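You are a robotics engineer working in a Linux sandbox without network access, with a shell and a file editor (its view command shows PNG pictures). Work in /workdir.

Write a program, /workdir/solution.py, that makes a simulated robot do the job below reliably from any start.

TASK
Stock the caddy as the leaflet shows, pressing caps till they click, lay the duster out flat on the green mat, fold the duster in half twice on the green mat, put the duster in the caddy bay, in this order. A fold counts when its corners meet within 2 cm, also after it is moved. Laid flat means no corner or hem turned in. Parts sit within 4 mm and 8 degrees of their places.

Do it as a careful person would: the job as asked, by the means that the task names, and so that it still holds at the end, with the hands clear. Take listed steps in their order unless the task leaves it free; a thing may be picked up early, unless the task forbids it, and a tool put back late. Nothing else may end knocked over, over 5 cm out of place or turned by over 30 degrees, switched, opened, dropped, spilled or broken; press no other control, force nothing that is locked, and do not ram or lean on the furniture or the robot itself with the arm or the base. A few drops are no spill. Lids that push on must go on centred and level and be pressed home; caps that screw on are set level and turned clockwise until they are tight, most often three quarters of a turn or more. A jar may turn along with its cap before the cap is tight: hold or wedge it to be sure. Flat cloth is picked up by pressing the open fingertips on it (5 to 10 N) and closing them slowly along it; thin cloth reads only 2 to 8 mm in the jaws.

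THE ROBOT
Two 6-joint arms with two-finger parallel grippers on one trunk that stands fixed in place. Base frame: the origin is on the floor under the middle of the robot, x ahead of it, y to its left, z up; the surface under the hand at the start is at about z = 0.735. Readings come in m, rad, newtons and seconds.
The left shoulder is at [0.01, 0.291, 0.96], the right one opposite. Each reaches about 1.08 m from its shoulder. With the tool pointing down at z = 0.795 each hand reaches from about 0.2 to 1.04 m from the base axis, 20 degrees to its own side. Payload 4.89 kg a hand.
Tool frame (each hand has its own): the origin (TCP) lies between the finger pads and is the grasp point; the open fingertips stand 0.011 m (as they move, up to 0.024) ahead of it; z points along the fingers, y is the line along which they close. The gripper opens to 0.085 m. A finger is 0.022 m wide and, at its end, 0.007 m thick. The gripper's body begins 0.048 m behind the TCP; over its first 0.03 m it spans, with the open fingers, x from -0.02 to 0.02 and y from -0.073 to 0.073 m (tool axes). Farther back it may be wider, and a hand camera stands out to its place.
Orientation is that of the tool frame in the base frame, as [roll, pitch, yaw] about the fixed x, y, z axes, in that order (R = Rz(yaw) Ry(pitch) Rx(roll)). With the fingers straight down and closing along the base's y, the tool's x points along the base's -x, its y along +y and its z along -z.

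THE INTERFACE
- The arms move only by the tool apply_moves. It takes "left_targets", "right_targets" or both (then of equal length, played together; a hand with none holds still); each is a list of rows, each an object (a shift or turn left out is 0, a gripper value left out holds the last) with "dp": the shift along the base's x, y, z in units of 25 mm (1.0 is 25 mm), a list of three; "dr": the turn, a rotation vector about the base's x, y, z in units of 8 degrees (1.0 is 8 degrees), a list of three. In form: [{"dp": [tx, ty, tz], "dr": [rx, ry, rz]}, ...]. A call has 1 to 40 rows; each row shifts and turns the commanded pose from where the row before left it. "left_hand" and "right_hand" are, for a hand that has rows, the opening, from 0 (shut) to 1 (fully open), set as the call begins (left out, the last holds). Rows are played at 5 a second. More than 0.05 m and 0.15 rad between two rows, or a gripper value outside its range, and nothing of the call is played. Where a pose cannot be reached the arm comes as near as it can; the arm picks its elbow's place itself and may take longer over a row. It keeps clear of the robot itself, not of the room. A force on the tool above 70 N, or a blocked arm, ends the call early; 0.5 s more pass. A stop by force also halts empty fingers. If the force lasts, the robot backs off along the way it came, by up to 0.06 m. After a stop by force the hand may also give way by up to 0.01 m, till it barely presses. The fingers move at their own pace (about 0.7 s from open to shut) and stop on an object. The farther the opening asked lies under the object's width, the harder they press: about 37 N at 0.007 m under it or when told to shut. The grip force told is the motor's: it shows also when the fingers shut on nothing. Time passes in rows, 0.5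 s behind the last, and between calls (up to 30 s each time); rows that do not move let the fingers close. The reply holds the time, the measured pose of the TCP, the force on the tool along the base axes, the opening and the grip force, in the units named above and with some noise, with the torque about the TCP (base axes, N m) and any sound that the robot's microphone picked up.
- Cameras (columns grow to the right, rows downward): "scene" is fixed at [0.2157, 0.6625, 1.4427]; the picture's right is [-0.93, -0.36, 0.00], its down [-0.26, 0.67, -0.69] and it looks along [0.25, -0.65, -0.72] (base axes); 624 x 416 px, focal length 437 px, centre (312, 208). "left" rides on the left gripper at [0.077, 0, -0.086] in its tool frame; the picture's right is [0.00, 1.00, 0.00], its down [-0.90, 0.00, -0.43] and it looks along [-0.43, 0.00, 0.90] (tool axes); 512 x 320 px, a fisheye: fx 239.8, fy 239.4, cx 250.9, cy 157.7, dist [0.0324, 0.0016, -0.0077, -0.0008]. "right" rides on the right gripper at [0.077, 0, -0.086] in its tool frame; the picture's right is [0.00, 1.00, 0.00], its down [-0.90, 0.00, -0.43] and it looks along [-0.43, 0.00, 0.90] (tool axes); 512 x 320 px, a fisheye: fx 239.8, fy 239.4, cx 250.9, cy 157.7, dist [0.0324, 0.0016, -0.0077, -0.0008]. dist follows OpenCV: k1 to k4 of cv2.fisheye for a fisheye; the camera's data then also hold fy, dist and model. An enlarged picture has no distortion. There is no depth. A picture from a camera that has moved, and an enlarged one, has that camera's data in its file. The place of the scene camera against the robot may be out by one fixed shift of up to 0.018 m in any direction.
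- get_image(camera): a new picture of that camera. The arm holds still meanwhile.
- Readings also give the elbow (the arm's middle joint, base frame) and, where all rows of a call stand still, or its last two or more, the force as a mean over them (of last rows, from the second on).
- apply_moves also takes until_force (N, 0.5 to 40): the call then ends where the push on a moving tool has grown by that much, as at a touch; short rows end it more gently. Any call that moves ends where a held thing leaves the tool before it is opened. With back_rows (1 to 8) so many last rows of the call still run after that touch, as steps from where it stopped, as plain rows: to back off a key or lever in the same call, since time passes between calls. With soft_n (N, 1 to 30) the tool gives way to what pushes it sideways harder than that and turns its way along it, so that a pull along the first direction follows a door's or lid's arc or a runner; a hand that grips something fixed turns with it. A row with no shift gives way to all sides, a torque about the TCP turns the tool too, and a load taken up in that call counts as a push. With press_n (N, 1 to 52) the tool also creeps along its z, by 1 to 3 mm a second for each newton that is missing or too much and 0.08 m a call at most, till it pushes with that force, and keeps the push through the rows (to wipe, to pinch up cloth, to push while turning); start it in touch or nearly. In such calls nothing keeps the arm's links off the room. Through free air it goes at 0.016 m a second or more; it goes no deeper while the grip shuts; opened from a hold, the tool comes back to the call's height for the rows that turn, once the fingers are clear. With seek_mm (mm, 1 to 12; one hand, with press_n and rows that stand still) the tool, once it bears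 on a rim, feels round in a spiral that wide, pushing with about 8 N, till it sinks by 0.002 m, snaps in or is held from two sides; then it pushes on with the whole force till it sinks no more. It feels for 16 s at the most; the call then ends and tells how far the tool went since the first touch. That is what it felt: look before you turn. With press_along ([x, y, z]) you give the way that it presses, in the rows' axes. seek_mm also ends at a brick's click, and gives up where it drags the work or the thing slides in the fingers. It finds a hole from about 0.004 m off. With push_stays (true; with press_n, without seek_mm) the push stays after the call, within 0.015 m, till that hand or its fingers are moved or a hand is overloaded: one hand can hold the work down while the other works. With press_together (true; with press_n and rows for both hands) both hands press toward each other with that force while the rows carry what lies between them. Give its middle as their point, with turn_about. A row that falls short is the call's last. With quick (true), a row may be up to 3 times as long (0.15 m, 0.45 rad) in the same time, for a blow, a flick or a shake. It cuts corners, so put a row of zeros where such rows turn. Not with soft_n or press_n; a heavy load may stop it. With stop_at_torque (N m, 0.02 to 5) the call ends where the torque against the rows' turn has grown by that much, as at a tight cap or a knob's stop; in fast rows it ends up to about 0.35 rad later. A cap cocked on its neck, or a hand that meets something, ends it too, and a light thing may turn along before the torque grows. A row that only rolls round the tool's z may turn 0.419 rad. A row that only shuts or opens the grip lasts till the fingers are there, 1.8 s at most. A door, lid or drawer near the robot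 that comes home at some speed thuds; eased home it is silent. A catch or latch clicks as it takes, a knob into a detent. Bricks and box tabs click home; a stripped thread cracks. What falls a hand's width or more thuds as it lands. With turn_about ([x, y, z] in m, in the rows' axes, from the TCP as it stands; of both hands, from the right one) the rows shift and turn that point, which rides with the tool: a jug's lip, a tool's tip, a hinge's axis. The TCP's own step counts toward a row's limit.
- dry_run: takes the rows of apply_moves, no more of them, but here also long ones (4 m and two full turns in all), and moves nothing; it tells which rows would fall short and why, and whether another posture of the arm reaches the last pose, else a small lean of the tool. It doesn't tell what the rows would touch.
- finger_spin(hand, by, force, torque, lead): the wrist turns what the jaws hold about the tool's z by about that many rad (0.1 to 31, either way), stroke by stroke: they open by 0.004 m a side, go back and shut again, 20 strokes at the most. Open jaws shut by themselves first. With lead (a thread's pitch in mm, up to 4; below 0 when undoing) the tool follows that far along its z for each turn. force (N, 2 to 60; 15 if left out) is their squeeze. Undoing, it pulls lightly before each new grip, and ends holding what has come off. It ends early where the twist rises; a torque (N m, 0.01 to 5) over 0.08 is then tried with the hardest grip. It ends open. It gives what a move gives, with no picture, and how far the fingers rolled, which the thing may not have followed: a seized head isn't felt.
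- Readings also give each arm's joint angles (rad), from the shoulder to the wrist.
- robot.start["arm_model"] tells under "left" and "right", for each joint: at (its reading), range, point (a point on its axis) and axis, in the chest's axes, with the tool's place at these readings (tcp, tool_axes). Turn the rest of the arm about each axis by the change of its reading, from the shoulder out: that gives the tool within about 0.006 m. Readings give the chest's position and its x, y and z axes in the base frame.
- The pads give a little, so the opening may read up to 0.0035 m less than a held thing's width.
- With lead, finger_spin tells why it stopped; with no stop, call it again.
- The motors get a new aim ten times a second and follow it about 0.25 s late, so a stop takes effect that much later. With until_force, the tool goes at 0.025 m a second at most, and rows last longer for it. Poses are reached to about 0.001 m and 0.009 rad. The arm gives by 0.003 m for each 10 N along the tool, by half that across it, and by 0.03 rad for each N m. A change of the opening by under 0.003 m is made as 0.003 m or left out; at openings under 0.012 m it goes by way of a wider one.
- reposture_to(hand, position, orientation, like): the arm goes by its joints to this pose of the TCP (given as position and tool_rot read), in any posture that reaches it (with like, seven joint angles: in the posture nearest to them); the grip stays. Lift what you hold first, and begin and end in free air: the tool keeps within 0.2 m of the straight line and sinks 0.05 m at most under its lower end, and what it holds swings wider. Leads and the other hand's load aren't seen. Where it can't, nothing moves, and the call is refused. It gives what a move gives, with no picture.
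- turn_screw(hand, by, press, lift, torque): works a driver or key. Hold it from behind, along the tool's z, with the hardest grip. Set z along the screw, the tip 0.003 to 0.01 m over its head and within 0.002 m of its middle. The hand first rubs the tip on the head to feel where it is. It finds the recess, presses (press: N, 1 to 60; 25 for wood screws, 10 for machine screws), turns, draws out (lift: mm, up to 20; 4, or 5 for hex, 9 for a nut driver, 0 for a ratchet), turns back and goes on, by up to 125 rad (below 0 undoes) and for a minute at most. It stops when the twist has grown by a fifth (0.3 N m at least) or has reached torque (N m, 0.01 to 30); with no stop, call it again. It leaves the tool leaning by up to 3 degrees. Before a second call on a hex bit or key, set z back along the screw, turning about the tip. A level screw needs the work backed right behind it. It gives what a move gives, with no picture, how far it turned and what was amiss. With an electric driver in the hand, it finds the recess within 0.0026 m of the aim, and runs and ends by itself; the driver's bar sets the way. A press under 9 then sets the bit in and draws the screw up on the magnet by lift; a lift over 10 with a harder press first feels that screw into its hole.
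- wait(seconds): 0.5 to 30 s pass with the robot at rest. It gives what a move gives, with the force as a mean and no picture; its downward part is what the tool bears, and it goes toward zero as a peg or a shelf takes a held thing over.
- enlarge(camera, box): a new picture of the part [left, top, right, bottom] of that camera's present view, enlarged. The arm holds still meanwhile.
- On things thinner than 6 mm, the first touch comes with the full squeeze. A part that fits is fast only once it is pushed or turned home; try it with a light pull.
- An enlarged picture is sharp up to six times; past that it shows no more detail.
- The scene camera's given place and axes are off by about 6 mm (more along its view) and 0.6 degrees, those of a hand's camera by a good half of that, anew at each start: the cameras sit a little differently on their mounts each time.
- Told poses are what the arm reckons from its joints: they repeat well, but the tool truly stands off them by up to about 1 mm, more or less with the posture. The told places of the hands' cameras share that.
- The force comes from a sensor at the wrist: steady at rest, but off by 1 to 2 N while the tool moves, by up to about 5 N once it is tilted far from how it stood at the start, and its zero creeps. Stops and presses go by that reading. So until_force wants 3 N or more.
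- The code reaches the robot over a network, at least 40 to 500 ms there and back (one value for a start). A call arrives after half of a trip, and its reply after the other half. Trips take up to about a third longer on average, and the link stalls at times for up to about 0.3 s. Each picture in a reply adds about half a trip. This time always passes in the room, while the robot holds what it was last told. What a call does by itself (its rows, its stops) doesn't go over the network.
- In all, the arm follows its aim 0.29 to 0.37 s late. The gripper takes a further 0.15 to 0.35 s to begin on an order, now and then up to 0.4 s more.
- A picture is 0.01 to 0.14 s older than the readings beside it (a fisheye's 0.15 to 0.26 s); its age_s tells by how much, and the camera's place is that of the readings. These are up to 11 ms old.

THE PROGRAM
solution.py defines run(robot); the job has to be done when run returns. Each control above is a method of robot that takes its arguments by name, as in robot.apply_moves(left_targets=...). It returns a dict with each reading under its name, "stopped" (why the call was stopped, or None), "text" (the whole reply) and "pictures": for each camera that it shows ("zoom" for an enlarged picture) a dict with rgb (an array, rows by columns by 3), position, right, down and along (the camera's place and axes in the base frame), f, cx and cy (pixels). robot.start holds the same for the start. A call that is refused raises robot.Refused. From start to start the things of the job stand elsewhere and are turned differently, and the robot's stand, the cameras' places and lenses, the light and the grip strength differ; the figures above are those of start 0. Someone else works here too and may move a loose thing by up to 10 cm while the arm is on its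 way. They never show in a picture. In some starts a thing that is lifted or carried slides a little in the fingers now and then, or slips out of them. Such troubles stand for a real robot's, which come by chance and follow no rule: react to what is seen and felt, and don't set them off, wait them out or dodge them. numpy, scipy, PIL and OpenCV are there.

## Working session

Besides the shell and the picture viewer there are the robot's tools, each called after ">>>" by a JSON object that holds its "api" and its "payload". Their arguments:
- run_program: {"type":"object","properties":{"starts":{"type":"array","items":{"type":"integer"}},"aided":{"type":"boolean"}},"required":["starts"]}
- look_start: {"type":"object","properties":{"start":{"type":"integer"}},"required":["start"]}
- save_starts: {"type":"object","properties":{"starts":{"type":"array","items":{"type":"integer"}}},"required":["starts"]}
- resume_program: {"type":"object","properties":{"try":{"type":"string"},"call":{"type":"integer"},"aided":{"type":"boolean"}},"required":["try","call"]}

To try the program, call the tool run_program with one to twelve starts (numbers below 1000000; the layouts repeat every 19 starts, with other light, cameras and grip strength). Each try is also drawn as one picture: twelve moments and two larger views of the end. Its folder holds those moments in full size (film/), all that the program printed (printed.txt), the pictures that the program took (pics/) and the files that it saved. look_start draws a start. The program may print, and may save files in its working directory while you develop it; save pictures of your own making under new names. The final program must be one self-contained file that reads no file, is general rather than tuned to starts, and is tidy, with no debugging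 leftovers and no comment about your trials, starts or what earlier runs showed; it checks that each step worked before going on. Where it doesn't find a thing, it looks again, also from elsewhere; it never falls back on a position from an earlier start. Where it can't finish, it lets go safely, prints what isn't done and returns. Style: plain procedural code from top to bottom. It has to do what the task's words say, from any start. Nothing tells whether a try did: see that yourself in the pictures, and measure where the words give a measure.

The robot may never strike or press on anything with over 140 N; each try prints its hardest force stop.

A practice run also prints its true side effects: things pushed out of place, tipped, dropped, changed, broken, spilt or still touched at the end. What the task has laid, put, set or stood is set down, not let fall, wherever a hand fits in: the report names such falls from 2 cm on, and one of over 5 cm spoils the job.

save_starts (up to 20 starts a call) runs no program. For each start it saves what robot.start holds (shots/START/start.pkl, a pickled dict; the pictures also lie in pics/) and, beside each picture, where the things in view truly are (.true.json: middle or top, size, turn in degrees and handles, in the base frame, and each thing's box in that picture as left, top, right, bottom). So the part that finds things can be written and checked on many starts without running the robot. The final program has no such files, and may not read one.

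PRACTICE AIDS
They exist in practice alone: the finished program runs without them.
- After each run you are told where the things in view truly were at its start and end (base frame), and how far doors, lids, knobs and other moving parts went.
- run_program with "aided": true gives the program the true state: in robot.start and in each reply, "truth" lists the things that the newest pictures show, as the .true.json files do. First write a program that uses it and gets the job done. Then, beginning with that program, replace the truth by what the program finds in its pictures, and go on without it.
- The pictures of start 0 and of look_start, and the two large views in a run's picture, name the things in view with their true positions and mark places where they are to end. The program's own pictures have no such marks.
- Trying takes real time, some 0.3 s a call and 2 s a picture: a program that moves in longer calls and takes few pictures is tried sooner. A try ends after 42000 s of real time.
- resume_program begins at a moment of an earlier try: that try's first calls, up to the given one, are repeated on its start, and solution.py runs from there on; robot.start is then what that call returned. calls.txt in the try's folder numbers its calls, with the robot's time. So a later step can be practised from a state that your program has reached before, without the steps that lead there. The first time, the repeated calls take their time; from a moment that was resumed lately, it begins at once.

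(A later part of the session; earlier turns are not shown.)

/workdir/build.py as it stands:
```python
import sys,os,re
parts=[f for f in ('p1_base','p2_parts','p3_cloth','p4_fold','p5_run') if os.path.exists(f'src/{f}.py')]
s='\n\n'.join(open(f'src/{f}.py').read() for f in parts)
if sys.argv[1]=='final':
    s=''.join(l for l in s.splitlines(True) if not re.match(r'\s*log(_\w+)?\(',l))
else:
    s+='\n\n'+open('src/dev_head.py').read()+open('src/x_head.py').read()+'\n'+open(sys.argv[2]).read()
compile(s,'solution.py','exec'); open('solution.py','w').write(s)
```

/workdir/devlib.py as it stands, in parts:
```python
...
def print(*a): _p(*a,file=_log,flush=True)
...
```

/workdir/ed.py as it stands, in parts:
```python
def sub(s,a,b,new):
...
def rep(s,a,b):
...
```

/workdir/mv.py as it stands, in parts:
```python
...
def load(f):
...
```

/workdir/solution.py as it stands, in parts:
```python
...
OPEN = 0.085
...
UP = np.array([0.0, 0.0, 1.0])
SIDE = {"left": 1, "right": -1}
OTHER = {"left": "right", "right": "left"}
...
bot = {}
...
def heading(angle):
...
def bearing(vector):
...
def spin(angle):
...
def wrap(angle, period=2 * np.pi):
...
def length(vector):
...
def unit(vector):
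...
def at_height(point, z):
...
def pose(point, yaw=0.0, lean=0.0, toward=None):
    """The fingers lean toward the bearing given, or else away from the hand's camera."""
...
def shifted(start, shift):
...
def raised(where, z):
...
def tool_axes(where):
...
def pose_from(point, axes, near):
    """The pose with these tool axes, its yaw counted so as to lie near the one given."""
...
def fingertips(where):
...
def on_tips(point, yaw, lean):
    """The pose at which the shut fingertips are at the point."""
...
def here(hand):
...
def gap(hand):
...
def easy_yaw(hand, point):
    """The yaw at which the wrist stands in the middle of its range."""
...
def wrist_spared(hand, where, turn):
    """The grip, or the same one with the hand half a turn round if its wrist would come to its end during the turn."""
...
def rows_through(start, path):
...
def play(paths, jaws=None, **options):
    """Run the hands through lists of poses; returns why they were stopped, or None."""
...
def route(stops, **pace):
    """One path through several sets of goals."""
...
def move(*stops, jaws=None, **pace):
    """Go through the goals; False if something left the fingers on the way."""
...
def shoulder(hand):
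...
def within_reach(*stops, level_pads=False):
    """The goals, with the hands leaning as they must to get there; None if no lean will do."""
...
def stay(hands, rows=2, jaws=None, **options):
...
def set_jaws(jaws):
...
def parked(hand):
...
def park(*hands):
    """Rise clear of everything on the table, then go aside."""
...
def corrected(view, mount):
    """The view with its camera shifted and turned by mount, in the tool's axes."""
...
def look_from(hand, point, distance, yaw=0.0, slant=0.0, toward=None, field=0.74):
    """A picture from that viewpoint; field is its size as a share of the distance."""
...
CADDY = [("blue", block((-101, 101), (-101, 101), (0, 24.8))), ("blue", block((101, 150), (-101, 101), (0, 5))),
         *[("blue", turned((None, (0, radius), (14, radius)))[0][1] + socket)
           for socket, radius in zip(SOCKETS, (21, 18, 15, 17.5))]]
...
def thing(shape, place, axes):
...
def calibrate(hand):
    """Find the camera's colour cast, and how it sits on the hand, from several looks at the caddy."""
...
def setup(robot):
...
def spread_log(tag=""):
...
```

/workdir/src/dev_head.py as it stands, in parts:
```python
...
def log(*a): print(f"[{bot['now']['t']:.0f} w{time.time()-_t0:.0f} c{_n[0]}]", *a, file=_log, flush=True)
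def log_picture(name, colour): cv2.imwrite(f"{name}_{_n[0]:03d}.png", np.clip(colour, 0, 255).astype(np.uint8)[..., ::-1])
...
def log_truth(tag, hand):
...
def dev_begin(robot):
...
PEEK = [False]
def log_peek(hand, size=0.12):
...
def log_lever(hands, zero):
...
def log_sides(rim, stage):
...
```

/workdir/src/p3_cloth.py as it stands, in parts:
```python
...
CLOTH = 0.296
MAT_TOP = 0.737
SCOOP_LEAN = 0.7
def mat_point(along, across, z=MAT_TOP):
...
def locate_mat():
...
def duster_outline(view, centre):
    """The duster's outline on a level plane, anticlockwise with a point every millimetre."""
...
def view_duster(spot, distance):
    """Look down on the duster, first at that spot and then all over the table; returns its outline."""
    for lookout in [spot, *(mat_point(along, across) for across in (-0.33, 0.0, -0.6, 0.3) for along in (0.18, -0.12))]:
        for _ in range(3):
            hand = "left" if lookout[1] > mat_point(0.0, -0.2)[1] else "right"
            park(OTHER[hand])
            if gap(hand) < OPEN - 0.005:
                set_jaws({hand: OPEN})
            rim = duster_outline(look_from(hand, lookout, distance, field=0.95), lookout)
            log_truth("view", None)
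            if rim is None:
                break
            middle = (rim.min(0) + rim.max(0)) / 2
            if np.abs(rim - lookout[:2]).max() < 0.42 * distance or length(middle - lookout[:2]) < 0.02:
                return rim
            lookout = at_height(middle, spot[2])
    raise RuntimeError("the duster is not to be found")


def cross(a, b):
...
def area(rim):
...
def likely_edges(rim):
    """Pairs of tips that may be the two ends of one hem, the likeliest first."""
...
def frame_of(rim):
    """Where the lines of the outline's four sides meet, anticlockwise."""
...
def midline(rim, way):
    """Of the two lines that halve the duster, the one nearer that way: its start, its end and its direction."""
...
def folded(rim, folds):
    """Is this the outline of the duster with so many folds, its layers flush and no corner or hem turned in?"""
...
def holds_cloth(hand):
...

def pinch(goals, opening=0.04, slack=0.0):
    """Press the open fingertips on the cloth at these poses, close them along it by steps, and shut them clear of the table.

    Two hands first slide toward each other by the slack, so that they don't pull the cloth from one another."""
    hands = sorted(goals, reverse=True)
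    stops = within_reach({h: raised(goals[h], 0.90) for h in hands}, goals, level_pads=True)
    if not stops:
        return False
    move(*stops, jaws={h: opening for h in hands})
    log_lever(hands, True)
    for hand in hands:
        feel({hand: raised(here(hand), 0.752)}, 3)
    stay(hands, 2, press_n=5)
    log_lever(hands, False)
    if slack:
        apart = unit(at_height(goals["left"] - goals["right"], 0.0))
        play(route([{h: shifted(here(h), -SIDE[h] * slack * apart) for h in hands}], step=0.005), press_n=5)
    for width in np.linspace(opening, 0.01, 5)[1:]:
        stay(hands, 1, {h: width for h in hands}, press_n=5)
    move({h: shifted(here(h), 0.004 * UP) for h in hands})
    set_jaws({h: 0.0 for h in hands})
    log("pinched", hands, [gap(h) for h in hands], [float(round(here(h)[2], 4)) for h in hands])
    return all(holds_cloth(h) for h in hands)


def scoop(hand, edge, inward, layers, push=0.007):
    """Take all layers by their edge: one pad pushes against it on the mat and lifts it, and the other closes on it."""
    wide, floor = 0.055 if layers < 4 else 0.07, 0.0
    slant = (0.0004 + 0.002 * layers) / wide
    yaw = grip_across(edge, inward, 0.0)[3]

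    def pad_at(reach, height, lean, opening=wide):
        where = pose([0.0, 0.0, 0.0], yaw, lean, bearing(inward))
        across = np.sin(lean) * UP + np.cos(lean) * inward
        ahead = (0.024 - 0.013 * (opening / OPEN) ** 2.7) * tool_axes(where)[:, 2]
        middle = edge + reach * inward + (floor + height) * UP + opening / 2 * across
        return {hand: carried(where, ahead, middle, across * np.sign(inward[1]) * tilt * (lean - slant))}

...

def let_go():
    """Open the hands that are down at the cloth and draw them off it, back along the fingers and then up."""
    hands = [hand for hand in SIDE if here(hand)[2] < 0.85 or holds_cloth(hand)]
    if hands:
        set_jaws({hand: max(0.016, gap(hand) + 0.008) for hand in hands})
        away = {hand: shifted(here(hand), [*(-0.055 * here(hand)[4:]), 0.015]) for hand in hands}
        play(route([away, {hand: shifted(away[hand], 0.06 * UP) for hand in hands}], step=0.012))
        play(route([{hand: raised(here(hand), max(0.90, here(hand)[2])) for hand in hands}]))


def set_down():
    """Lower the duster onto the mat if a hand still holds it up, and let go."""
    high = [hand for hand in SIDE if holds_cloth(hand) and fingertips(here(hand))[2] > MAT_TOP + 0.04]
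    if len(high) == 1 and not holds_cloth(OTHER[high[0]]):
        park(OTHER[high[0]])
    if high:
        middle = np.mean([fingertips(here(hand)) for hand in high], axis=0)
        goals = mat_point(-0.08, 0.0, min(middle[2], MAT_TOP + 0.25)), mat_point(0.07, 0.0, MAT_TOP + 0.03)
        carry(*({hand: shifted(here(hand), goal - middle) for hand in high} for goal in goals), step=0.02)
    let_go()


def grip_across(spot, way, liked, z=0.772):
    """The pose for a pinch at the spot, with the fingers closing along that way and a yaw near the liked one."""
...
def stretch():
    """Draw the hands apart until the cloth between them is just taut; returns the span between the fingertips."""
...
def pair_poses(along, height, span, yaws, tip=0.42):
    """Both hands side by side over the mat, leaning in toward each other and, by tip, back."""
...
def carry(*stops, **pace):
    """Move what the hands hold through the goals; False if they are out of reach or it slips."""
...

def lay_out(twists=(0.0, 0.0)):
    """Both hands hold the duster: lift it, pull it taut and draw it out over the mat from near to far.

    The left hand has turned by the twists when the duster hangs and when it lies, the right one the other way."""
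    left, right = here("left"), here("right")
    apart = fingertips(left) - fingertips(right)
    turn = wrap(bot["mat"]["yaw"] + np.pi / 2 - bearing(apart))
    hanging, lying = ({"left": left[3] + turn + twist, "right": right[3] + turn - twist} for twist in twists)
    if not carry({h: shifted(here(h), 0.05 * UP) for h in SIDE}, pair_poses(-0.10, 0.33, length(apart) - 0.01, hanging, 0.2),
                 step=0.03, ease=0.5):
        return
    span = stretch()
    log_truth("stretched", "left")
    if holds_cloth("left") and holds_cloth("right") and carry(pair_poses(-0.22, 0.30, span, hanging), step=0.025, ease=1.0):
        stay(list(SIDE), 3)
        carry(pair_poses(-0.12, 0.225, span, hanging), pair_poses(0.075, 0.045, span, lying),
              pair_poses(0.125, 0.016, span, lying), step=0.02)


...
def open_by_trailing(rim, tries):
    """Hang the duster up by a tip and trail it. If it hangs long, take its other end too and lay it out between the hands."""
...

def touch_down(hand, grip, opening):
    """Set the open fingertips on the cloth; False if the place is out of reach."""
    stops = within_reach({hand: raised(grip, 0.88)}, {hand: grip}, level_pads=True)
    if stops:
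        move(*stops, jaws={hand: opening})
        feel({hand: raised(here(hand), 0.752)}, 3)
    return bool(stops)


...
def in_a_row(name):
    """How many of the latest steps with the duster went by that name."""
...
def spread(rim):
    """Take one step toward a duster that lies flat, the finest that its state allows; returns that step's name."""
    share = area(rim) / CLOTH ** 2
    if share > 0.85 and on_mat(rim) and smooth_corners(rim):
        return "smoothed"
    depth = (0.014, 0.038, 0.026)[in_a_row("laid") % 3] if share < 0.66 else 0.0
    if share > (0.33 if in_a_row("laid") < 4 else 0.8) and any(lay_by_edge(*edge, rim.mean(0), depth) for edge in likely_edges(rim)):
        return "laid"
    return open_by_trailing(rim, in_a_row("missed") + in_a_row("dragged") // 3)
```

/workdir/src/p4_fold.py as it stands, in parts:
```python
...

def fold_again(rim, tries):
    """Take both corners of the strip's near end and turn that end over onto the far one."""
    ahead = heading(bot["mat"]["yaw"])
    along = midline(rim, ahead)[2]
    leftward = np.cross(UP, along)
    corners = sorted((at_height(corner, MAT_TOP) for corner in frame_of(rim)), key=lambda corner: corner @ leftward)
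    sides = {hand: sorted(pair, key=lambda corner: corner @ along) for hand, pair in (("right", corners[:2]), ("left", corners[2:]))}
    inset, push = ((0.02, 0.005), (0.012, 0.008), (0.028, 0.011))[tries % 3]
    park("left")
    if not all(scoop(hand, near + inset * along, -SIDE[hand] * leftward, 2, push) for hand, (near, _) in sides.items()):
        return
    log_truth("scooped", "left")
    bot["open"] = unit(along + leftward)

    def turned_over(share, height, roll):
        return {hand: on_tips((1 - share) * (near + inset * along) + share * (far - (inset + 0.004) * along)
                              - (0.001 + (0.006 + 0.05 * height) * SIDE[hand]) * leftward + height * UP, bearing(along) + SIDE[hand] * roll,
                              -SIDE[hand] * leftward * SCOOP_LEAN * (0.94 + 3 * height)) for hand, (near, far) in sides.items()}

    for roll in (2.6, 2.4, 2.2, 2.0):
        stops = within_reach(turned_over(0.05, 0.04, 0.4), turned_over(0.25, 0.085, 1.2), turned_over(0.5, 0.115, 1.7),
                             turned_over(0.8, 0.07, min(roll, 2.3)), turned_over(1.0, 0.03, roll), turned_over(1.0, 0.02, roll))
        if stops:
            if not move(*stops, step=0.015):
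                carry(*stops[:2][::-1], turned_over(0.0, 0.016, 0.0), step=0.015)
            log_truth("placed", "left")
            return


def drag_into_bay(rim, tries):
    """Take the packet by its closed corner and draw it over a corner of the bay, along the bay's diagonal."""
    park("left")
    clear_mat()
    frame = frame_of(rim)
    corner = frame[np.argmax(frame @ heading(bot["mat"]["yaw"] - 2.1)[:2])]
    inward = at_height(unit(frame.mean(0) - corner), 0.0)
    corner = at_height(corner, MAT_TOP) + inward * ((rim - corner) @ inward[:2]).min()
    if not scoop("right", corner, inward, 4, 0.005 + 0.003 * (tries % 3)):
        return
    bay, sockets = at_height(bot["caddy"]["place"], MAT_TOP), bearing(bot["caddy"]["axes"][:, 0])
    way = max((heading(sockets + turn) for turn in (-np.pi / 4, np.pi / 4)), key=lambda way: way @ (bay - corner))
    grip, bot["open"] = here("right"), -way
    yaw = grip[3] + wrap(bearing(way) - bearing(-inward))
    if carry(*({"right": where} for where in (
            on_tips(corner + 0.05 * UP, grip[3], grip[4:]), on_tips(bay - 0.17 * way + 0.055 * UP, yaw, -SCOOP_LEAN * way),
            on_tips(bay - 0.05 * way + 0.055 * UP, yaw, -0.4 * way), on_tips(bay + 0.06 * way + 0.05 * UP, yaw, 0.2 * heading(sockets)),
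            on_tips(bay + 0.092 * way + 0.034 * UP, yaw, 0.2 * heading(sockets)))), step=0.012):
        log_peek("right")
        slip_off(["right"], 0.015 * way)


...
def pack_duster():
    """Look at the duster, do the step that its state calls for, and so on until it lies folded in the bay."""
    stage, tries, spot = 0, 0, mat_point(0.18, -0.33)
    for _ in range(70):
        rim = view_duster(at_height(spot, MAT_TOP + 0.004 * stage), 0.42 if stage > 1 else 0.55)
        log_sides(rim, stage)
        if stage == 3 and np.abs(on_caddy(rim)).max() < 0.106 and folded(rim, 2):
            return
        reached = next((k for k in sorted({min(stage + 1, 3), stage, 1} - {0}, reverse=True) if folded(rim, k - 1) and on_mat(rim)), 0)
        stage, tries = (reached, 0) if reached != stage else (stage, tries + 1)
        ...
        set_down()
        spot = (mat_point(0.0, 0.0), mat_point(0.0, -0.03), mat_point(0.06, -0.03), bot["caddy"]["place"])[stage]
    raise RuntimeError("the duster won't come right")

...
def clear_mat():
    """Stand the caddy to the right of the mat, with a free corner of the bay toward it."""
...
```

View /workdir/v/b.png

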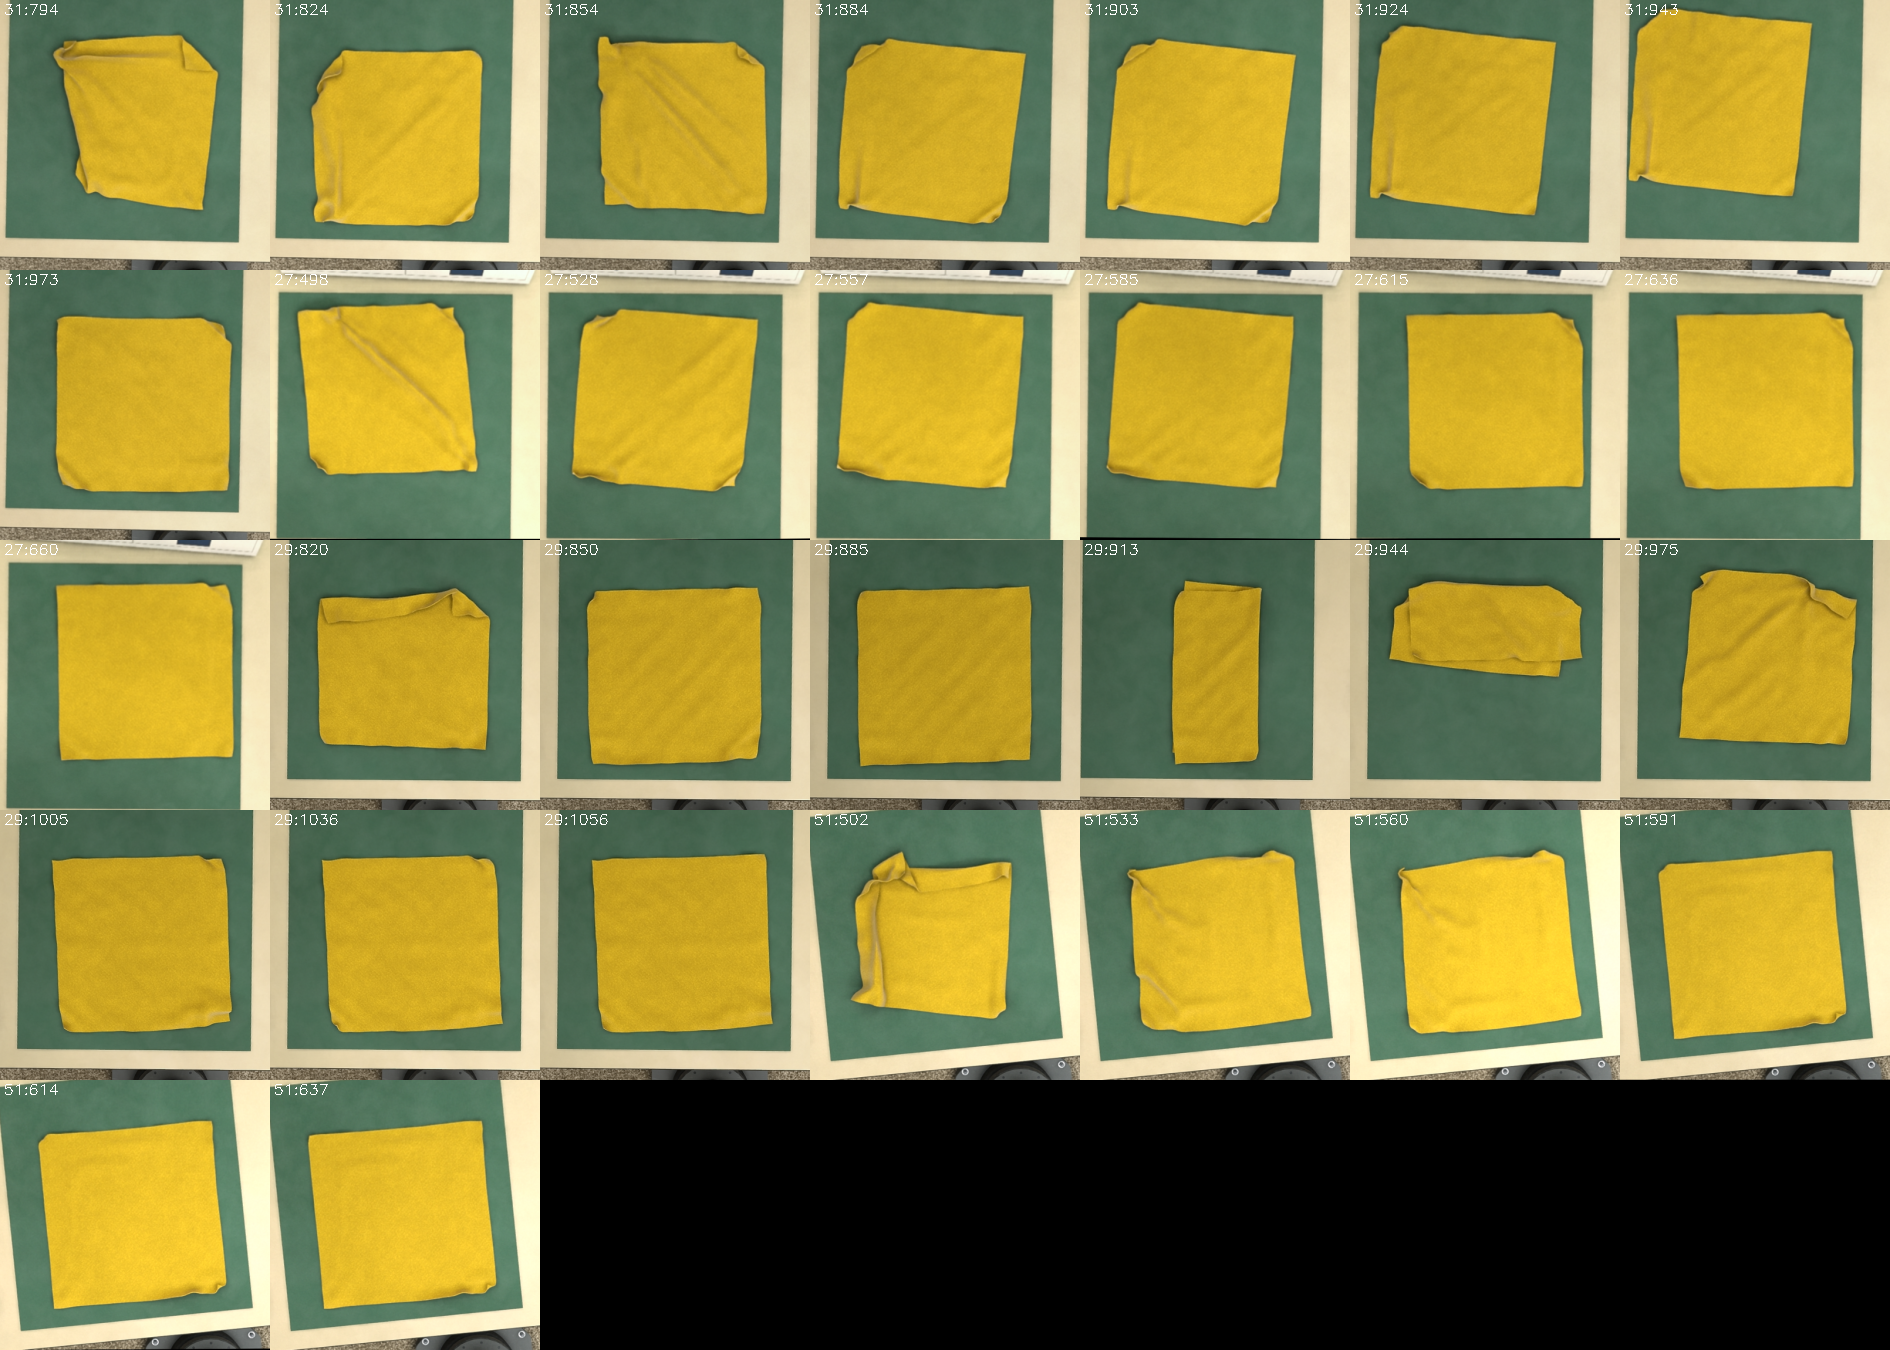

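```bash
cd /workdir && cat ed.py && for f in p1_base p2_parts p3_cloth p4_fold p5_run; do cp src/$f.py old/${f}_057.py; done
python3 - <<'E'
from ed import *
s=open('src/p3_cloth.py').read()
s=rep(s,'''    stops = within_reach({h: raised(goals[h], 0.90) for h in hands}, goals, level_pads=True)
    if not stops:
        return False
    move(*stops, jaws={h: opening for h in hands})
    log_lever(hands, True)
''','''    stops = way_down(goals)
    if not stops:
        return False
    move(*stops, jaws={h: opening for h in hands})
''')
s=rep(s,'''    log_lever(hands, False)
''','')
s=rep(s,'''    return all(holds_cloth(h) for h in hands)
''','''    return all(holds_cloth(h) and gap(h) > 0.00175 for h in hands)
''')
s=rep(s,'''def pinch(goals''','''def way_down(goals):
    """Stops that lead from above to these poses; None if they are out of reach or leave no room between the arms."""
    closer = {hand: raised(shifted(goal, [0.0, -0.008 * SIDE[hand], 0.0]), 0.758 - 0.01 * SIDE[hand]) for hand, goal in goals.items()}
    stops = within_reach({hand: raised(goal, 0.90) for hand, goal in goals.items()}, goals, closer, level_pads=True)
    return stops and stops[:2]


def pinch(goals''')
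s=rep(s,'def scoop(hand, edge, inward, layers, push=0.007):','def scoop(hand, edge, inward, layers, push, liked=0.0):')
s=rep(s,'yaw = grip_across(edge, inward, 0.0)[3]','yaw = grip_across(edge, inward, liked)[3]')
s=sub(s,'def let_go():','def set_down','''def let_go(*hands):
    """Open those of the hands that are down at the cloth and draw them off it, back along the fingers and then up."""
    hands = [hand for hand in hands if here(hand)[2] < 0.85 or holds_cloth(hand)]
    if hands:
        set_jaws({hand: max(0.016, 3.5 * gap(hand)) for hand in hands})
        away = {hand: shifted(here(hand), [*(-0.055 * here(hand)[4:]), 0.015]) for hand in hands}
        play(route([away, {hand: shifted(away[hand], 0.04 * UP) for hand in hands}], step=0.012))
        play(route([{hand: raised(here(hand), max(0.90, here(hand)[2])) for hand in hands}], step=0.025), {hand: 0.06 for hand in hands})


''')
s=rep(s,'''    let_go()
''','''    let_go(*SIDE)
''')
s=sub(s,'def lay_out(','def touch_down','''def lay_out(hanging, lying):
    """Both hands hold the duster: lift it, pull it taut and draw it out over the mat from near to far, with those yaws."""
    apart = length(fingertips(here("left")) - fingertips(here("right")))
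    if not carry({h: shifted(here(h), 0.05 * UP) for h in SIDE}, pair_poses(-0.10, 0.33, apart - 0.01, hanging, 0.2),
                 step=0.03, ease=0.5):
        return False
    span = stretch()
    log_truth("stretched", "left")
    return (holds_cloth("left") and holds_cloth("right") and carry(pair_poses(-0.22, 0.30, span, hanging), step=0.025, ease=1.0)
            and not stay(list(SIDE), 3)
            and carry(pair_poses(-0.12, 0.225, span, hanging), pair_poses(0.075, 0.045, span, lying),
                      pair_poses(0.125, 0.016, span, lying), step=0.02))


def trail_way(hand):
    return heading(bot["mat"]["yaw"] - 1.21 * SIDE[hand])


def handy_yaw(hand, yaw):
    """The yaw, kept to those at which the hand works freely over the mat."""
    middle = easy_yaw(hand, bot["mat"]["centre"]) - 0.3 * SIDE[hand]
    return np.clip(yaw, middle - 1.0, middle + 1.0)


def trail_out(hand, *course):
    """Hang the duster over the mat and lower it, so that its lowest tip trails; each stop is a run, a height and a lean."""
    park(OTHER[hand])
    start, way = here(hand), trail_way(hand)
    yaw = handy_yaw(hand, start[3])
    for back in (-0.07,) if hand == "left" else (0.0, 0.05, 0.10):
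        top, *lower = (on_tips(mat_point(0.0, 0.0, MAT_TOP + height) + max(run - back, -0.28) * way, yaw, lean * way)
                       for run, height, lean in course)
        risen = pose(at_height(0.7 * start + 0.3 * top, top[2] + 0.06), yaw, 0.5, bearing(top[:3] - shoulder(hand)))
        stops = within_reach(*({hand: where} for where in (raised(start, max(start[2], 0.89)), risen, top, *lower)))
        if stops:
            return move(*stops[:3], step=0.035, ease=0.8) and not stay([hand], 3) and move(*stops[3:], step=0.02)
    return False


def view_held(holder):
    """The outline of the duster as the free hand sees it, and how far it trails from the holder."""
    spot = mat_point(0.0, 0.03 * SIDE[holder])
    set_jaws({OTHER[holder]: OPEN})
    rim = duster_outline(look_from(OTHER[holder], spot, 0.47, 0.9 * SIDE[holder], 0.3, field=1.0), spot)
    log_truth("held", None)
    if rim is None:
        return None, 0.0
    return rim, ((rim - fingertips(here(holder))[:2]) @ trail_way(holder)[:2]).max()


def trail(holder):
    """Trail the duster from high up, and from lower if it proves to hang short; returns its outline, or None."""
    for course, least in ((((0.12, 0.385, 0.7), (-0.15, 0.255, 0.5), (-0.24, 0.17, 0.4)), 0.17),
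                          (((0.12, 0.29, 0.6), (-0.16, 0.14, 0.5), (-0.25, 0.04, 0.5)), 0.0)):
        if not trail_out(holder, *course):
            break
        rim, run = view_held(holder)
        log("trails", holder, round(run, 3))
        if run > least:
            return rim
    return None


def take_tip(hand, rim, way, margins, thickest=0.02):
    """Pinch the duster as far out that way as a margin inside its outline allows; if that is no good, go on to the next margin."""
    grid = np.stack(np.meshgrid(*(np.arange(low, high, 0.005) for low, high in zip(rim.min(0), rim.max(0)))), -1).reshape(-1, 2)
    grid = grid[(length(grid - fingertips(here(OTHER[hand]))[:2]) > 0.13) & (length(grid - shoulder(hand)[:2]) < 0.92)]
    depths = np.array([cv2.pointPolygonTest(rim[::3].astype(np.float32), point.tolist(), True) for point in grid])
    spots = [max(filter(clear_of_caddy, grid[depths > margin]), key=lambda spot: spot @ way[:2], default=None) for margin in margins]
    spots = [spot for spot in spots if spot is not None]
    for k, spot in enumerate(spots):
        grip = grip_across(spot, spin(k * np.pi / 2) @ way, easy_yaw(hand, spot) - 0.4 * SIDE[hand], 0.80)
        log("take", hand, k, spot.round(3))
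        if pinch({hand: grip}, 0.046) and (gap(hand) < thickest or k == len(spots) - 1):
            return True
        let_go(hand)
    return False


def open_up(rim, tries):
    """Open the duster hand over hand: the newest grip stays, the other hand takes the tip that trails, and both lay it out."""
    holder = "right" if length(rim - shoulder("right")[:2]).min() < 0.86 else "left"
    park(OTHER[holder])
    if not take_tip(holder, rim, heading(1.2 + 2.4 * tries), (0.026, 0.036, 0.018)):
        return
    laid = False
    for _ in range(6):
        free = OTHER[holder]
        rim = view_held(holder)[0] if laid else trail(holder)
        log("HELD", holder, laid, rim is not None and round(area(rim) / CLOTH ** 2, 2))
        if rim is None or laid and area(rim) > 0.62 * CLOTH ** 2:
            return
        if not (take_tip(free, rim, heading(bot["mat"]["yaw"] + 2.95 * SIDE[free]), (0.038, 0.058), 0.0032) if laid
                else take_tip(free, rim, trail_way(holder), (0.021, 0.032, 0.014))):
            return
        turn = wrap(bot["mat"]["yaw"] + np.pi / 2 - bearing(here("left") - here("right")))
        yaws = {hand: handy_yaw(hand, here(hand)[3] + turn * (hand == free)) for hand in SIDE}
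        laid = lay_out(yaws, yaws)
        holding = [hand for hand in (free, holder) if holds_cloth(hand)]
        if len(holding) != 1 and not (laid and holding):
            return
        holder = holding[0]
        let_go(OTHER[holder])


def lay_by_edge(first, last):
    """Pinch the duster at both ends of a hem and lay it out; False if the hands can't get at them."""
    along = unit(last["point"] - first["point"])
    turns_over = along @ heading(1.4)[:2] < 0
    tips = dict(zip(SIDE, (first, last) if turns_over else (last, first)))
    facing = bearing(tips["left"]["point"] - tips["right"]["point"]) - np.pi / 2
    turn = wrap(bot["mat"]["yaw"] - facing)
    twists = (np.pi / 4, np.pi / 2) if turns_over else (-np.pi / 4, 0.0)
    grips = {hand: wrist_spared(hand, grip_across(tip["point"] + 0.02 * tip["inward"], tip["inward"],
                                                  facing - SIDE[hand] * (np.pi / 2 + twists[0])),
                                turn + SIDE[hand] * max(twists, key=abs)) for hand, tip in tips.items()}
    if length(grips["left"][:2] - grips["right"][:2]) < 0.17 or not way_down(grips):
        return False
    log("edge lay", "flip" if turns_over else "same", [round(grips[h][3], 1) for h in SIDE])
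    if pinch(grips, 0.046):
        lay_out(*({hand: here(hand)[3] + turn + SIDE[hand] * twist for hand in SIDE} for twist in twists))
    return True


''')
s=sub(s,'    depth = (0.014, 0.038','    return open_by_trailing','''    if share > (0.6 if in_a_row("laid") < 4 else 0.8) and any(lay_by_edge(*edge) for edge in likely_edges(rim)):
        return "laid"
    open_up(rim, bot["lays"].count("opened"))
''')
s=rep(s,'''    return open_by_trailing(rim, in_a_row("missed") + in_a_row("dragged") // 3)''','''    return "opened"''')
s=rep(s,'''            if np.abs(rim - lookout[:2]).max() < 0.42 * distance or''','''            if np.abs(rim - lookout[:2]).max() < 0.38 * distance or''')
open('src/p3_cloth.py','w').write(s)

s=open('src/p4_fold.py').read()
s=sub(s,'def fold_again','def drag_into_bay','''def fold_again(rim, tries):
    """Turn the strip's near end over onto the far one.

    The right hand lifts it by the fold until it stands as a triangle, and the left one takes its loose corners by their faces."""
    along = midline(rim, heading(bot["mat"]["yaw"]))[2]
    leftward = np.cross(UP, along)
    corners = sorted((at_height(corner, MAT_TOP + 0.002) for corner in frame_of(rim)), key=lambda corner: corner @ leftward)
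    (start, end), (near, far) = (sorted(pair, key=lambda corner: corner @ along) for pair in (corners[:2], corners[2:]))
    pivot, inset = (start + end) / 2 + 0.002 * leftward, 0.014 + 0.007 * (tries % 2)
    near, far = (corner + X["s"] * unit(pivot - corner) for corner in (near, far))

    def course(share):
        return (1 - share) * near + share * far + X["h"] * np.sin(np.pi * share) * UP

    def at_fold(share, roll):
        hinge, angle = unit(course(share) - pivot), np.pi / 4 + 0.1 * np.sin(np.pi * share)
        spoke = np.cos(angle) * hinge + np.sin(angle) * Rotation.from_rotvec(roll * hinge).apply(unit(np.cross(UP, hinge)))
        liked = np.sin(SCOOP_LEAN) * leftward - np.cos(SCOOP_LEAN) * UP
        fingers = unit(liked - 0.6 * (liked @ spoke) * spoke)
        closing = unit(np.cross(spoke, fingers))
        return {"right": pose_from(pivot + (length(end - start) / 2 - inset) * spoke - 0.024 * fingers,
                                   np.array([np.cross(closing, fingers), closing, fingers]).T, np.pi / 2)}

    def at_corner(share, lean):
        way = unit(at_height(pivot - course(share), 0.0))
        return {"left": on_tips(course(share) + X["z"] * UP, bearing(way), lean * (1 - 0.9 * np.sin(np.pi * share)) * way)}

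    park("left")
    rising = [at_fold(0.0, roll) for roll in np.linspace(0.2, np.pi / 2, 5)]
    if not (scoop("right", at_height(start, MAT_TOP) + inset * along, leftward, 2, 0.005 + 0.003 * (tries % 3), np.pi)
            and carry(*rising[1:], step=0.012)):
        return
    log_stood(near)
    grip = at_corner(0.0, X["lean"])["left"]
    stops = within_reach(*({"left": shifted(grip, -back * tool_axes(grip)[:, 2] + rise * UP)} for back, rise in ((0.03, 0.1), (0.03, 0.0), (0.0, 0.0))),
                         level_pads=True)
    if stops:
        move(stops[0], jaws={"left": 0.06})
        move(*stops[1:], step=0.015)
        log_peek("left")
        for opening in (0.035, 0.014, 0.0):
            set_jaws({"left": opening})
    log("straddled", gap("left"), gap("right"))
    log_truth("straddled", "left")
    lean = length(here("left")[4:])
    if holds_cloth("left") and carry(*(at_fold(share, np.pi / 2) | at_corner(share, lean) for share in (0.04, 0.15, 0.3, 0.5, 0.7, 0.85, 0.96, 1.0)), step=0.012):
        log_truth("placed", "left")
        log_peek("left")
        let_go("left")
        log_truth("released", "left")
        carry(*(at_fold(1.0, roll) for roll in np.linspace(np.pi / 2, np.pi - 0.18, 5)), step=0.012)
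    elif fingertips(here("left"))[2] < MAT_TOP + 0.03 or not stops:
        let_go("left")
        carry(*rising[::-1], step=0.012)


''')
s=rep(s,'0.42 if stage > 1 else 0.55','0.42 if stage > 2 else 0.55')
s=rep(s,'mat_point(0.06, -0.03)','mat_point(0.04, -0.03)')
open('src/p4_fold.py','w').write(s)
s=open('src/dev_head.py').read()
s+='''X = dict(s=0.039, h=0.075, z=0.010, lean=0.4)
def log_stood(near):
    log_truth("stood", "right")
    if PEEK[0]:
        log_picture("peek", look_from("left", at_height(near, 0.77), 0.36, -1.57, 0.9, field=0.7)["rgb"][::-1, ::-1])
'''
open('src/dev_head.py','w').write(s)
E
cat > src/m_two.py <<'E'
def run(robot):
    try:
        if robot.start.get("t", 1) > 0:
            robot = setup(robot); PEEK[0] = True; set_down()
            rim = view_duster(mat_point(0.0, -0.03), 0.55); spread_log("before"); folded(rim, 1)
            fold_again(rim, 0); set_down()
            rim = view_duster(mat_point(0.04, -0.03, MAT_TOP + 0.008), 0.55); spread_log("after"); folded(rim, 2)
            bot["open"] = heading(0.8); log_sides(rim, 2)
        else:
            robot = dev_begin(robot); bot["minutes"] = 62
            park("left", "right"); calibrate("left"); locate_mat(); park("left"); calibrate("right"); clear_mat()
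            pack_duster(); log("DONE"); spread_log()
    except KeyError as e:
        log("ENOUGH", repr(e))
    except Exception:
        log("FAILED", traceback.format_exc()[-600:])
E
python3 build.py dev src/m_two.py
cat > mock.py <<'E'
# flow check of solution.py with a stub robot (no physics)
import os,sys,pickle,numpy as np,cv2
os.makedirs('/tmp/mk/000_start0',exist_ok=True); src=open('/workdir/solution.py').read(); os.chdir('/tmp/mk/000_start0')
if os.path.exists('log.txt'): os.remove('log.txt')
G={}; exec(src,G); globals().update({k:v for k,v in G.items() if not k.startswith('__')})
P={h:parked(h) for h in SIDE}; W={h:0.085 for h in SIDE}; TR=[]
def _play(paths,jaws=None,**o):
    for h,p in paths.items():
        for r in rows_through(P[h],p): assert np.linalg.norm(r['dp'])*.025<=.0501 and np.linalg.norm(r['dr'])*np.radians(8)<=.1501,(h,r)
        P[h]=np.array(p[-1] if 'until_force' not in o else p[len(p)*2//3])
    for h,w in (jaws or {}).items(): W[h]=max(w,0.0024)
    TR.append((paths,jaws,o))
G.update(play=_play,here=lambda h:P[h].copy(),gap=lambda h:W[h],force=lambda h:np.zeros(3),short_hands=lambda *s:[])
bot.update(now={'t':0},lays=[],stocked=[],mat=dict(middle=np.array([.53,.2,.737]),centre=np.array([.52,.18,.737]),yaw=0.),caddy=thing(CADDY,[.45,-.24,.735],spin(-1)))
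def stored(run,n):
    d=pickle.load(open(f'/workdir/runs/{run}/views/{n:03d}.pkl','rb')); d['rgb']=cv2.imdecode(d['png'],1)
    h=min(SIDE,key=lambda h:np.linalg.norm(d['now'][h+'_position']-np.array(d['position'])))
    d['colour']=d['rgb'].astype(np.float32)*d['balance'][h]; return corrected(d,d['mount'][h])
E
cat > t1.py <<'E'
from mock import *
import time
np.set_printoptions(precision=3,suppress=True,linewidth=200)
v=stored('057_start27',703); rim=duster_outline(v,np.array([.5,.27,.741])); print(frame_of(rim))
fold_again(rim,0)
for paths,j,o in TR[-14:]:
    print(j,{h:(len(p),fingertips(p[len(p)//2]),p[len(p)//2][3:],fingertips(p[-1]),p[-1][3:]) for h,p in paths.items()})
v=stored('057_start21',952); G['look']=lambda *a:v
rim=duster_outline(v,np.array([.5,.2,.737])); t=time.time(); TR.clear(); open_up(rim,0); print(len(TR),time.time()-t); set_down()
v=stored('057_start21',983); rim=duster_outline(v,np.array([.5,.2,.737])); print(spread(rim))
print(open('log.txt').read()[-1500:])
E
python3 t1.py 2>&1 | sed 's/array//g' | cut -c1-330
```

```text
def sub(s,a,b,new):
    i=s.index(a); j=s.index(b,i) if b else len(s); return s[:i]+new+s[j:]
def rep(s,a,b):
    assert s.count(a)==1,(a,s.count(a)); return s.replace(a,b)
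[[0.393 0.336]
 [0.376 0.203]
 [0.468 0.203]
 [0.449 0.338]]
{'right': np.float64(0.013749999999999998)} {'right': (1, ([0.389, 0.225, 0.753]), ([ 3.155, -0.009,  0.7  ]), ([0.389, 0.225, 0.753]), ([ 3.155, -0.009,  0.7  ]))}
{'right': np.float64(0.0)} {'right': (1, ([0.39 , 0.22 , 0.748]), ([ 3.155, -0.009,  0.7  ]), ([0.39 , 0.22 , 0.748]), ([ 3.155, -0.009,  0.7  ]))}
None {'right': (2, ([0.39 , 0.22 , 0.748]), ([ 3.155, -0.009,  0.7  ]), ([0.39 , 0.22 , 0.748]), ([ 3.155, -0.009,  0.7  ]))}
None {'right': (16, ([0.401, 0.224, 0.755]), ([ 2.276, -0.004,  0.699]), ([0.417, 0.227, 0.762]), ([ 1.734, -0.019,  0.756]))}
{'left': 0.06} {'left': (14, ([0.425, 0.425, 0.962]), ([-0.772,  0.05 , -0.223]), ([0.399, 0.309, 0.877]), ([-1.35 ,  0.087, -0.39 ]))}
None {'left': (9, ([0.399, 0.309, 0.805]), ([-1.35 ,  0.087, -0.39 ]), ([0.401, 0.298, 0.749]), ([-1.35 ,  0.087, -0.39 ]))}
{'left': 0.035} {'left': (2, ([0.401, 0.298, 0.749]), ([-1.35 ,  0.087, -0.39 ]), ([0.401, 0.298, 0.749]), ([-1.35 ,  0.087, -0.39 ]))}
{'left': 0.014} {'left': (2, ([0.401, 0.298, 0.749]), ([-1.35 ,  0.087, -0.39 ]), ([0.401, 0.298, 0.749]), ([-1.35 ,  0.087, -0.39 ]))}
{'left': 0.0} {'left': (2, ([0.401, 0.298, 0.749]), ([-1.35 ,  0.087, -0.39 ]), ([0.401, 0.298, 0.749]), ([-1.35 ,  0.087, -0.39 ]))}
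None {'right': (18, ([0.422, 0.207, 0.771]), ([ 1.575, -0.011,  1.107]), ([0.426, 0.227, 0.762]), ([ 1.43 , -0.   ,  0.757])), 'left': (18, ([0.425, 0.299, 0.817]), ([-1.604, -0.004, -0.074]), ([0.441, 0.3  , 0.749]), ([-1.77 , -0.079, -0.392]))}
{'left': 0.016} {'left': (2, ([0.441, 0.3  , 0.749]), ([-1.77 , -0.079, -0.392]), ([0.441, 0.3  , 0.749]), ([-1.77 , -0.079, -0.392]))}
None {'left': (7, ([0.445, 0.321, 0.774]), ([-1.77 , -0.079, -0.392]), ([0.445, 0.321, 0.804]), ([-1.77 , -0.079, -0.392]))}
{'left': 0.06} {'left': (3, ([0.445, 0.321, 0.853]), ([-1.77 , -0.079, -0.392]), ([0.445, 0.321, 0.878]), ([-1.77 , -0.079, -0.392]))}
None {'right': (12, ([0.441, 0.224, 0.756]), ([0.946, 0.003, 0.715]), ([0.448, 0.223, 0.743]), ([ 0.601, -0.147,  0.616]))}
133 0.417818546295166
laid
 c0] straddled 0.0024 0.0024
[0 w0 c0] take right 0 [0.614 0.313]
[0 w0 c0] pinched ['right'] [0.0024] [0.7704]
[0 w0 c0] trails right 0.465
[0 w0 c0] HELD right False 0.48
[0 w0 c0] take left 0 [0.619 0.353]
[0 w0 c0] pinched ['left'] [0.0024] [0.7704]
[0 w0 c0] span 0.429 [0. 0. 0.] [0. 0. 0.] 0.0024 0.0024
[0 w0 c0] HELD left True 0.48
[0 w0 c0] take right 0 [0.524 0.183]
[0 w0 c0] pinched ['right'] [0.0024] [0.7704]
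[0 w0 c0] span 0.361 [0. 0. 0.] [0. 0. 0.] 0.0024 0.0024
[0 w0 c0] HELD right True 0.48
[0 w0 c0] take left 0 [0.524 0.193]
[0 w0 c0] pinched ['left'] [0.0024] [0.7704]
[0 w0 c0] span 0.355 [0. 0. 0.] [0. 0. 0.] 0.0024 0.0024
[0 w0 c0] HELD left True 0.48
[0 w0 c0] take right 0 [0.524 0.183]
[0 w0 c0] pinched ['right'] [0.0024] [0.7704]
[0 w0 c0] span 0.35 [0. 0. 0.] [0. 0. 0.] 0.0024 0.0024
[0 w0 c0] HELD right True 0.48
[0 w0 c0] take left 0 [0.524 0.193]
[0 w0 c0] pinched ['left'] [0.0024] [0.7704]
[0 w0 c0] span 0.356 [0. 0. 0.] [0. 0. 0.] 0.0024 0.0024
[0 w1 c0] HELD left True 0.48
[0 w1 c0] take right 0 [0.524 0.183]
[0 w1 c0] pinched ['right'] [0.0024] [0.7704]
[0 w1 c0] span 0.35 [0. 0. 0.] [0. 0. 0.] 0.0024 0.0024
[0 w1 c0] edges [(0.46, [0.38, 0.32], [0.43, 0.05]), (0.5, [0.67, 0.32], [0.38, 0.32]), (2.72, [0.43, 0.05], [0.65, 0.09]), (3.06, [0.65, 0.09], [0.67, 0.32])]
[0 w1 c0] edge lay flip [np.float64(-2.2), np.float64(2.9)]
[0 w1 c0] pinched ['right', 'left'] [0.0024, 0.0024] [0.76, 0.76]
[0 w1 c0] span 0.361 [0. 0. 0.] [0. 0. 0.] 0.0024 0.0024
```

```bash
cd /workdir && sed -i 's/057_start27.,703/057_start27'"'"',688/' t1.py && python3 t1.py 2>&1 | sed 's/array//g' | cut -c1-330 | sed -n '1,4p;7,10p;14p;18p'
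```

```text
[[0.374 0.187]
 [0.668 0.185]
 [0.671 0.333]
 [0.375 0.333]]
None {'right': (2, ([0.388, 0.204, 0.748]), ([3.138, 0.003, 0.7  ]), ([0.388, 0.204, 0.748]), ([3.138, 0.003, 0.7  ]))}
None {'right': (13, ([0.412, 0.212, 0.812]), ([ 2.657, -0.171,  0.788]), ([0.454, 0.254, 0.833]), ([ 2.135, -0.073,  0.813]))}
{'left': 0.06} {'left': (10, ([0.42 , 0.42 , 0.956]), ([-0.469,  0.17 , -0.169]), ([0.394, 0.314, 0.877]), ([-0.782,  0.284, -0.282]))}
None {'left': (9, ([0.394, 0.314, 0.805]), ([-0.782,  0.284, -0.282]), ([0.402, 0.306, 0.749]), ([-0.782,  0.284, -0.282]))}
None {'right': (30, ([0.524, 0.207, 0.87 ]), ([1.537, 0.015, 1.083]), ([0.588, 0.253, 0.833]), ([0.994, 0.081, 0.813])), 'left': (30, ([0.532, 0.306, 0.821]), ([-1.663, -0.009, -0.052]), ([0.643, 0.306, 0.749]), ([-2.374, -0.288, -0.278]))}
None {'right': (13, ([0.63 , 0.21 , 0.811]), ([0.464, 0.179, 0.785]), ([0.653, 0.187, 0.756]), ([0.052, 0.068, 0.704]))}
```

>>> {"api": "resume_program", "payload": {"try": "046_start0", "call": 215, "aided": true}}

```text
start 0: the program ran to its end; ended at 430 s after 35 calls; force stops 0; side effects: none; picture: runs/058_start0/film.png
truly, at the start (base frame, m): cleaning caddy middle [0.417, -0.156, 0.748], turned -88.0 degrees; cleaner bottle middle [0.706, -0.31, 0.779], turned -120.0 degrees; swab tube middle [0.391, -0.35, 0.77], turned -94.0 degrees; dusting brush middle [0.513, -0.306, 0.775], turned -5.0 degrees; air blower middle [0.398, -0.481, 0.787], turned 50.0 degrees; bottle cap middle [0.591, -0.359, 0.747], turned 0.0 degrees; tube cap middle [0.521, -0.357, 0.745], turned -156.0 degrees; brush cap middle [0.323, -0.324, 0.749], turned 140.0 degrees; duster middle [0.694, -0.178, 0.755], its own corners [[0.612,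 -0.231, 0.739], [0.607, -0.146, 0.741], [0.744, -0.201, 0.755], [0.746, -0.27, 0.736]], 21% lying open; green mat top [0.458, 0.171, 0.737], turned -86.0 degrees; caddy bay top [0.393, -0.156, 0.741], turned -88.0 degrees; radio housing middle [0.563, -0.574, 0.795], turned -86.0 degrees; short antenna middle [0.628, -0.499, 0.784], turned 94.0 degrees; channel knob middle [0.46, -0.531, 0.745], turned 94.0 degrees; antenna holder middle [0.628, -0.499, 0.747], turned -86.0 degrees; volume knob middle [0.435, -0.612, 0.743], turned 94.0 degrees
truly, at the end (base frame, m): cleaning caddy middle [0.417, -0.156, 0.748], turned -88.0 degrees; cleaner bottle middle [0.706, -0.31, 0.779], turned -120.0 degrees; swab tube middle [0.391, -0.35, 0.77], turned -94.0 degrees; dusting brush middle [0.513, -0.306, 0.775], turned -5.0 degrees; air blower middle [0.398, -0.481, 0.787], turned 50.0 degrees; bottle cap middle [0.591, -0.359, 0.747], turned 0.0 degrees; tube cap middle [0.521, -0.357, 0.745], turned -156.0 degrees; brush cap middle [0.323, -0.324, 0.749], turned 140.0 degrees; duster middle [0.478, 0.123, 0.74], its own corners [[0.324, 0.182, 0.744], [0.33, 0.178, 0.747], [0.619, 0.195, 0.753], [0.614, 0.197, 0.747]], 53% lying open; green mat top [0.458, 0.171, 0.737], turned -86.0 degrees; caddy bay top [0.393, -0.156, 0.741], turned -88.0 degrees; radio housing middle [0.563, -0.574, 0.795], turned -86.0 degrees; short antenna middle [0.628, -0.499, 0.784], turned 94.0 degrees; channel knob middle [0.46, -0.531, 0.745], turned 94.0 degrees; antenna holder middle [0.628, -0.499, 0.747], turned -86.0 degrees; volume knob middle [0.435, -0.612, 0.743], turned 94.0 degrees
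truly, parts that move: spares carton right top flap turns from 90 (shut) to 0 (open) degrees: -0 at the start, -0 to -0 on the way, -0 at the end; spares carton back top flap turns from 90 (shut) to 0 (open) degrees: 0 at the start, 0 to 0 on the way, 0 at the end; spares carton right wall turns from 90 (shut) to 0 (open) degrees: 2 at the start, 2 to 2 on the way, 2 at the end; spares carton back wall turns from 90 (shut) to 0 (open) degrees: 178 at the start, 178 to 178 on the way, 178 at the end
```

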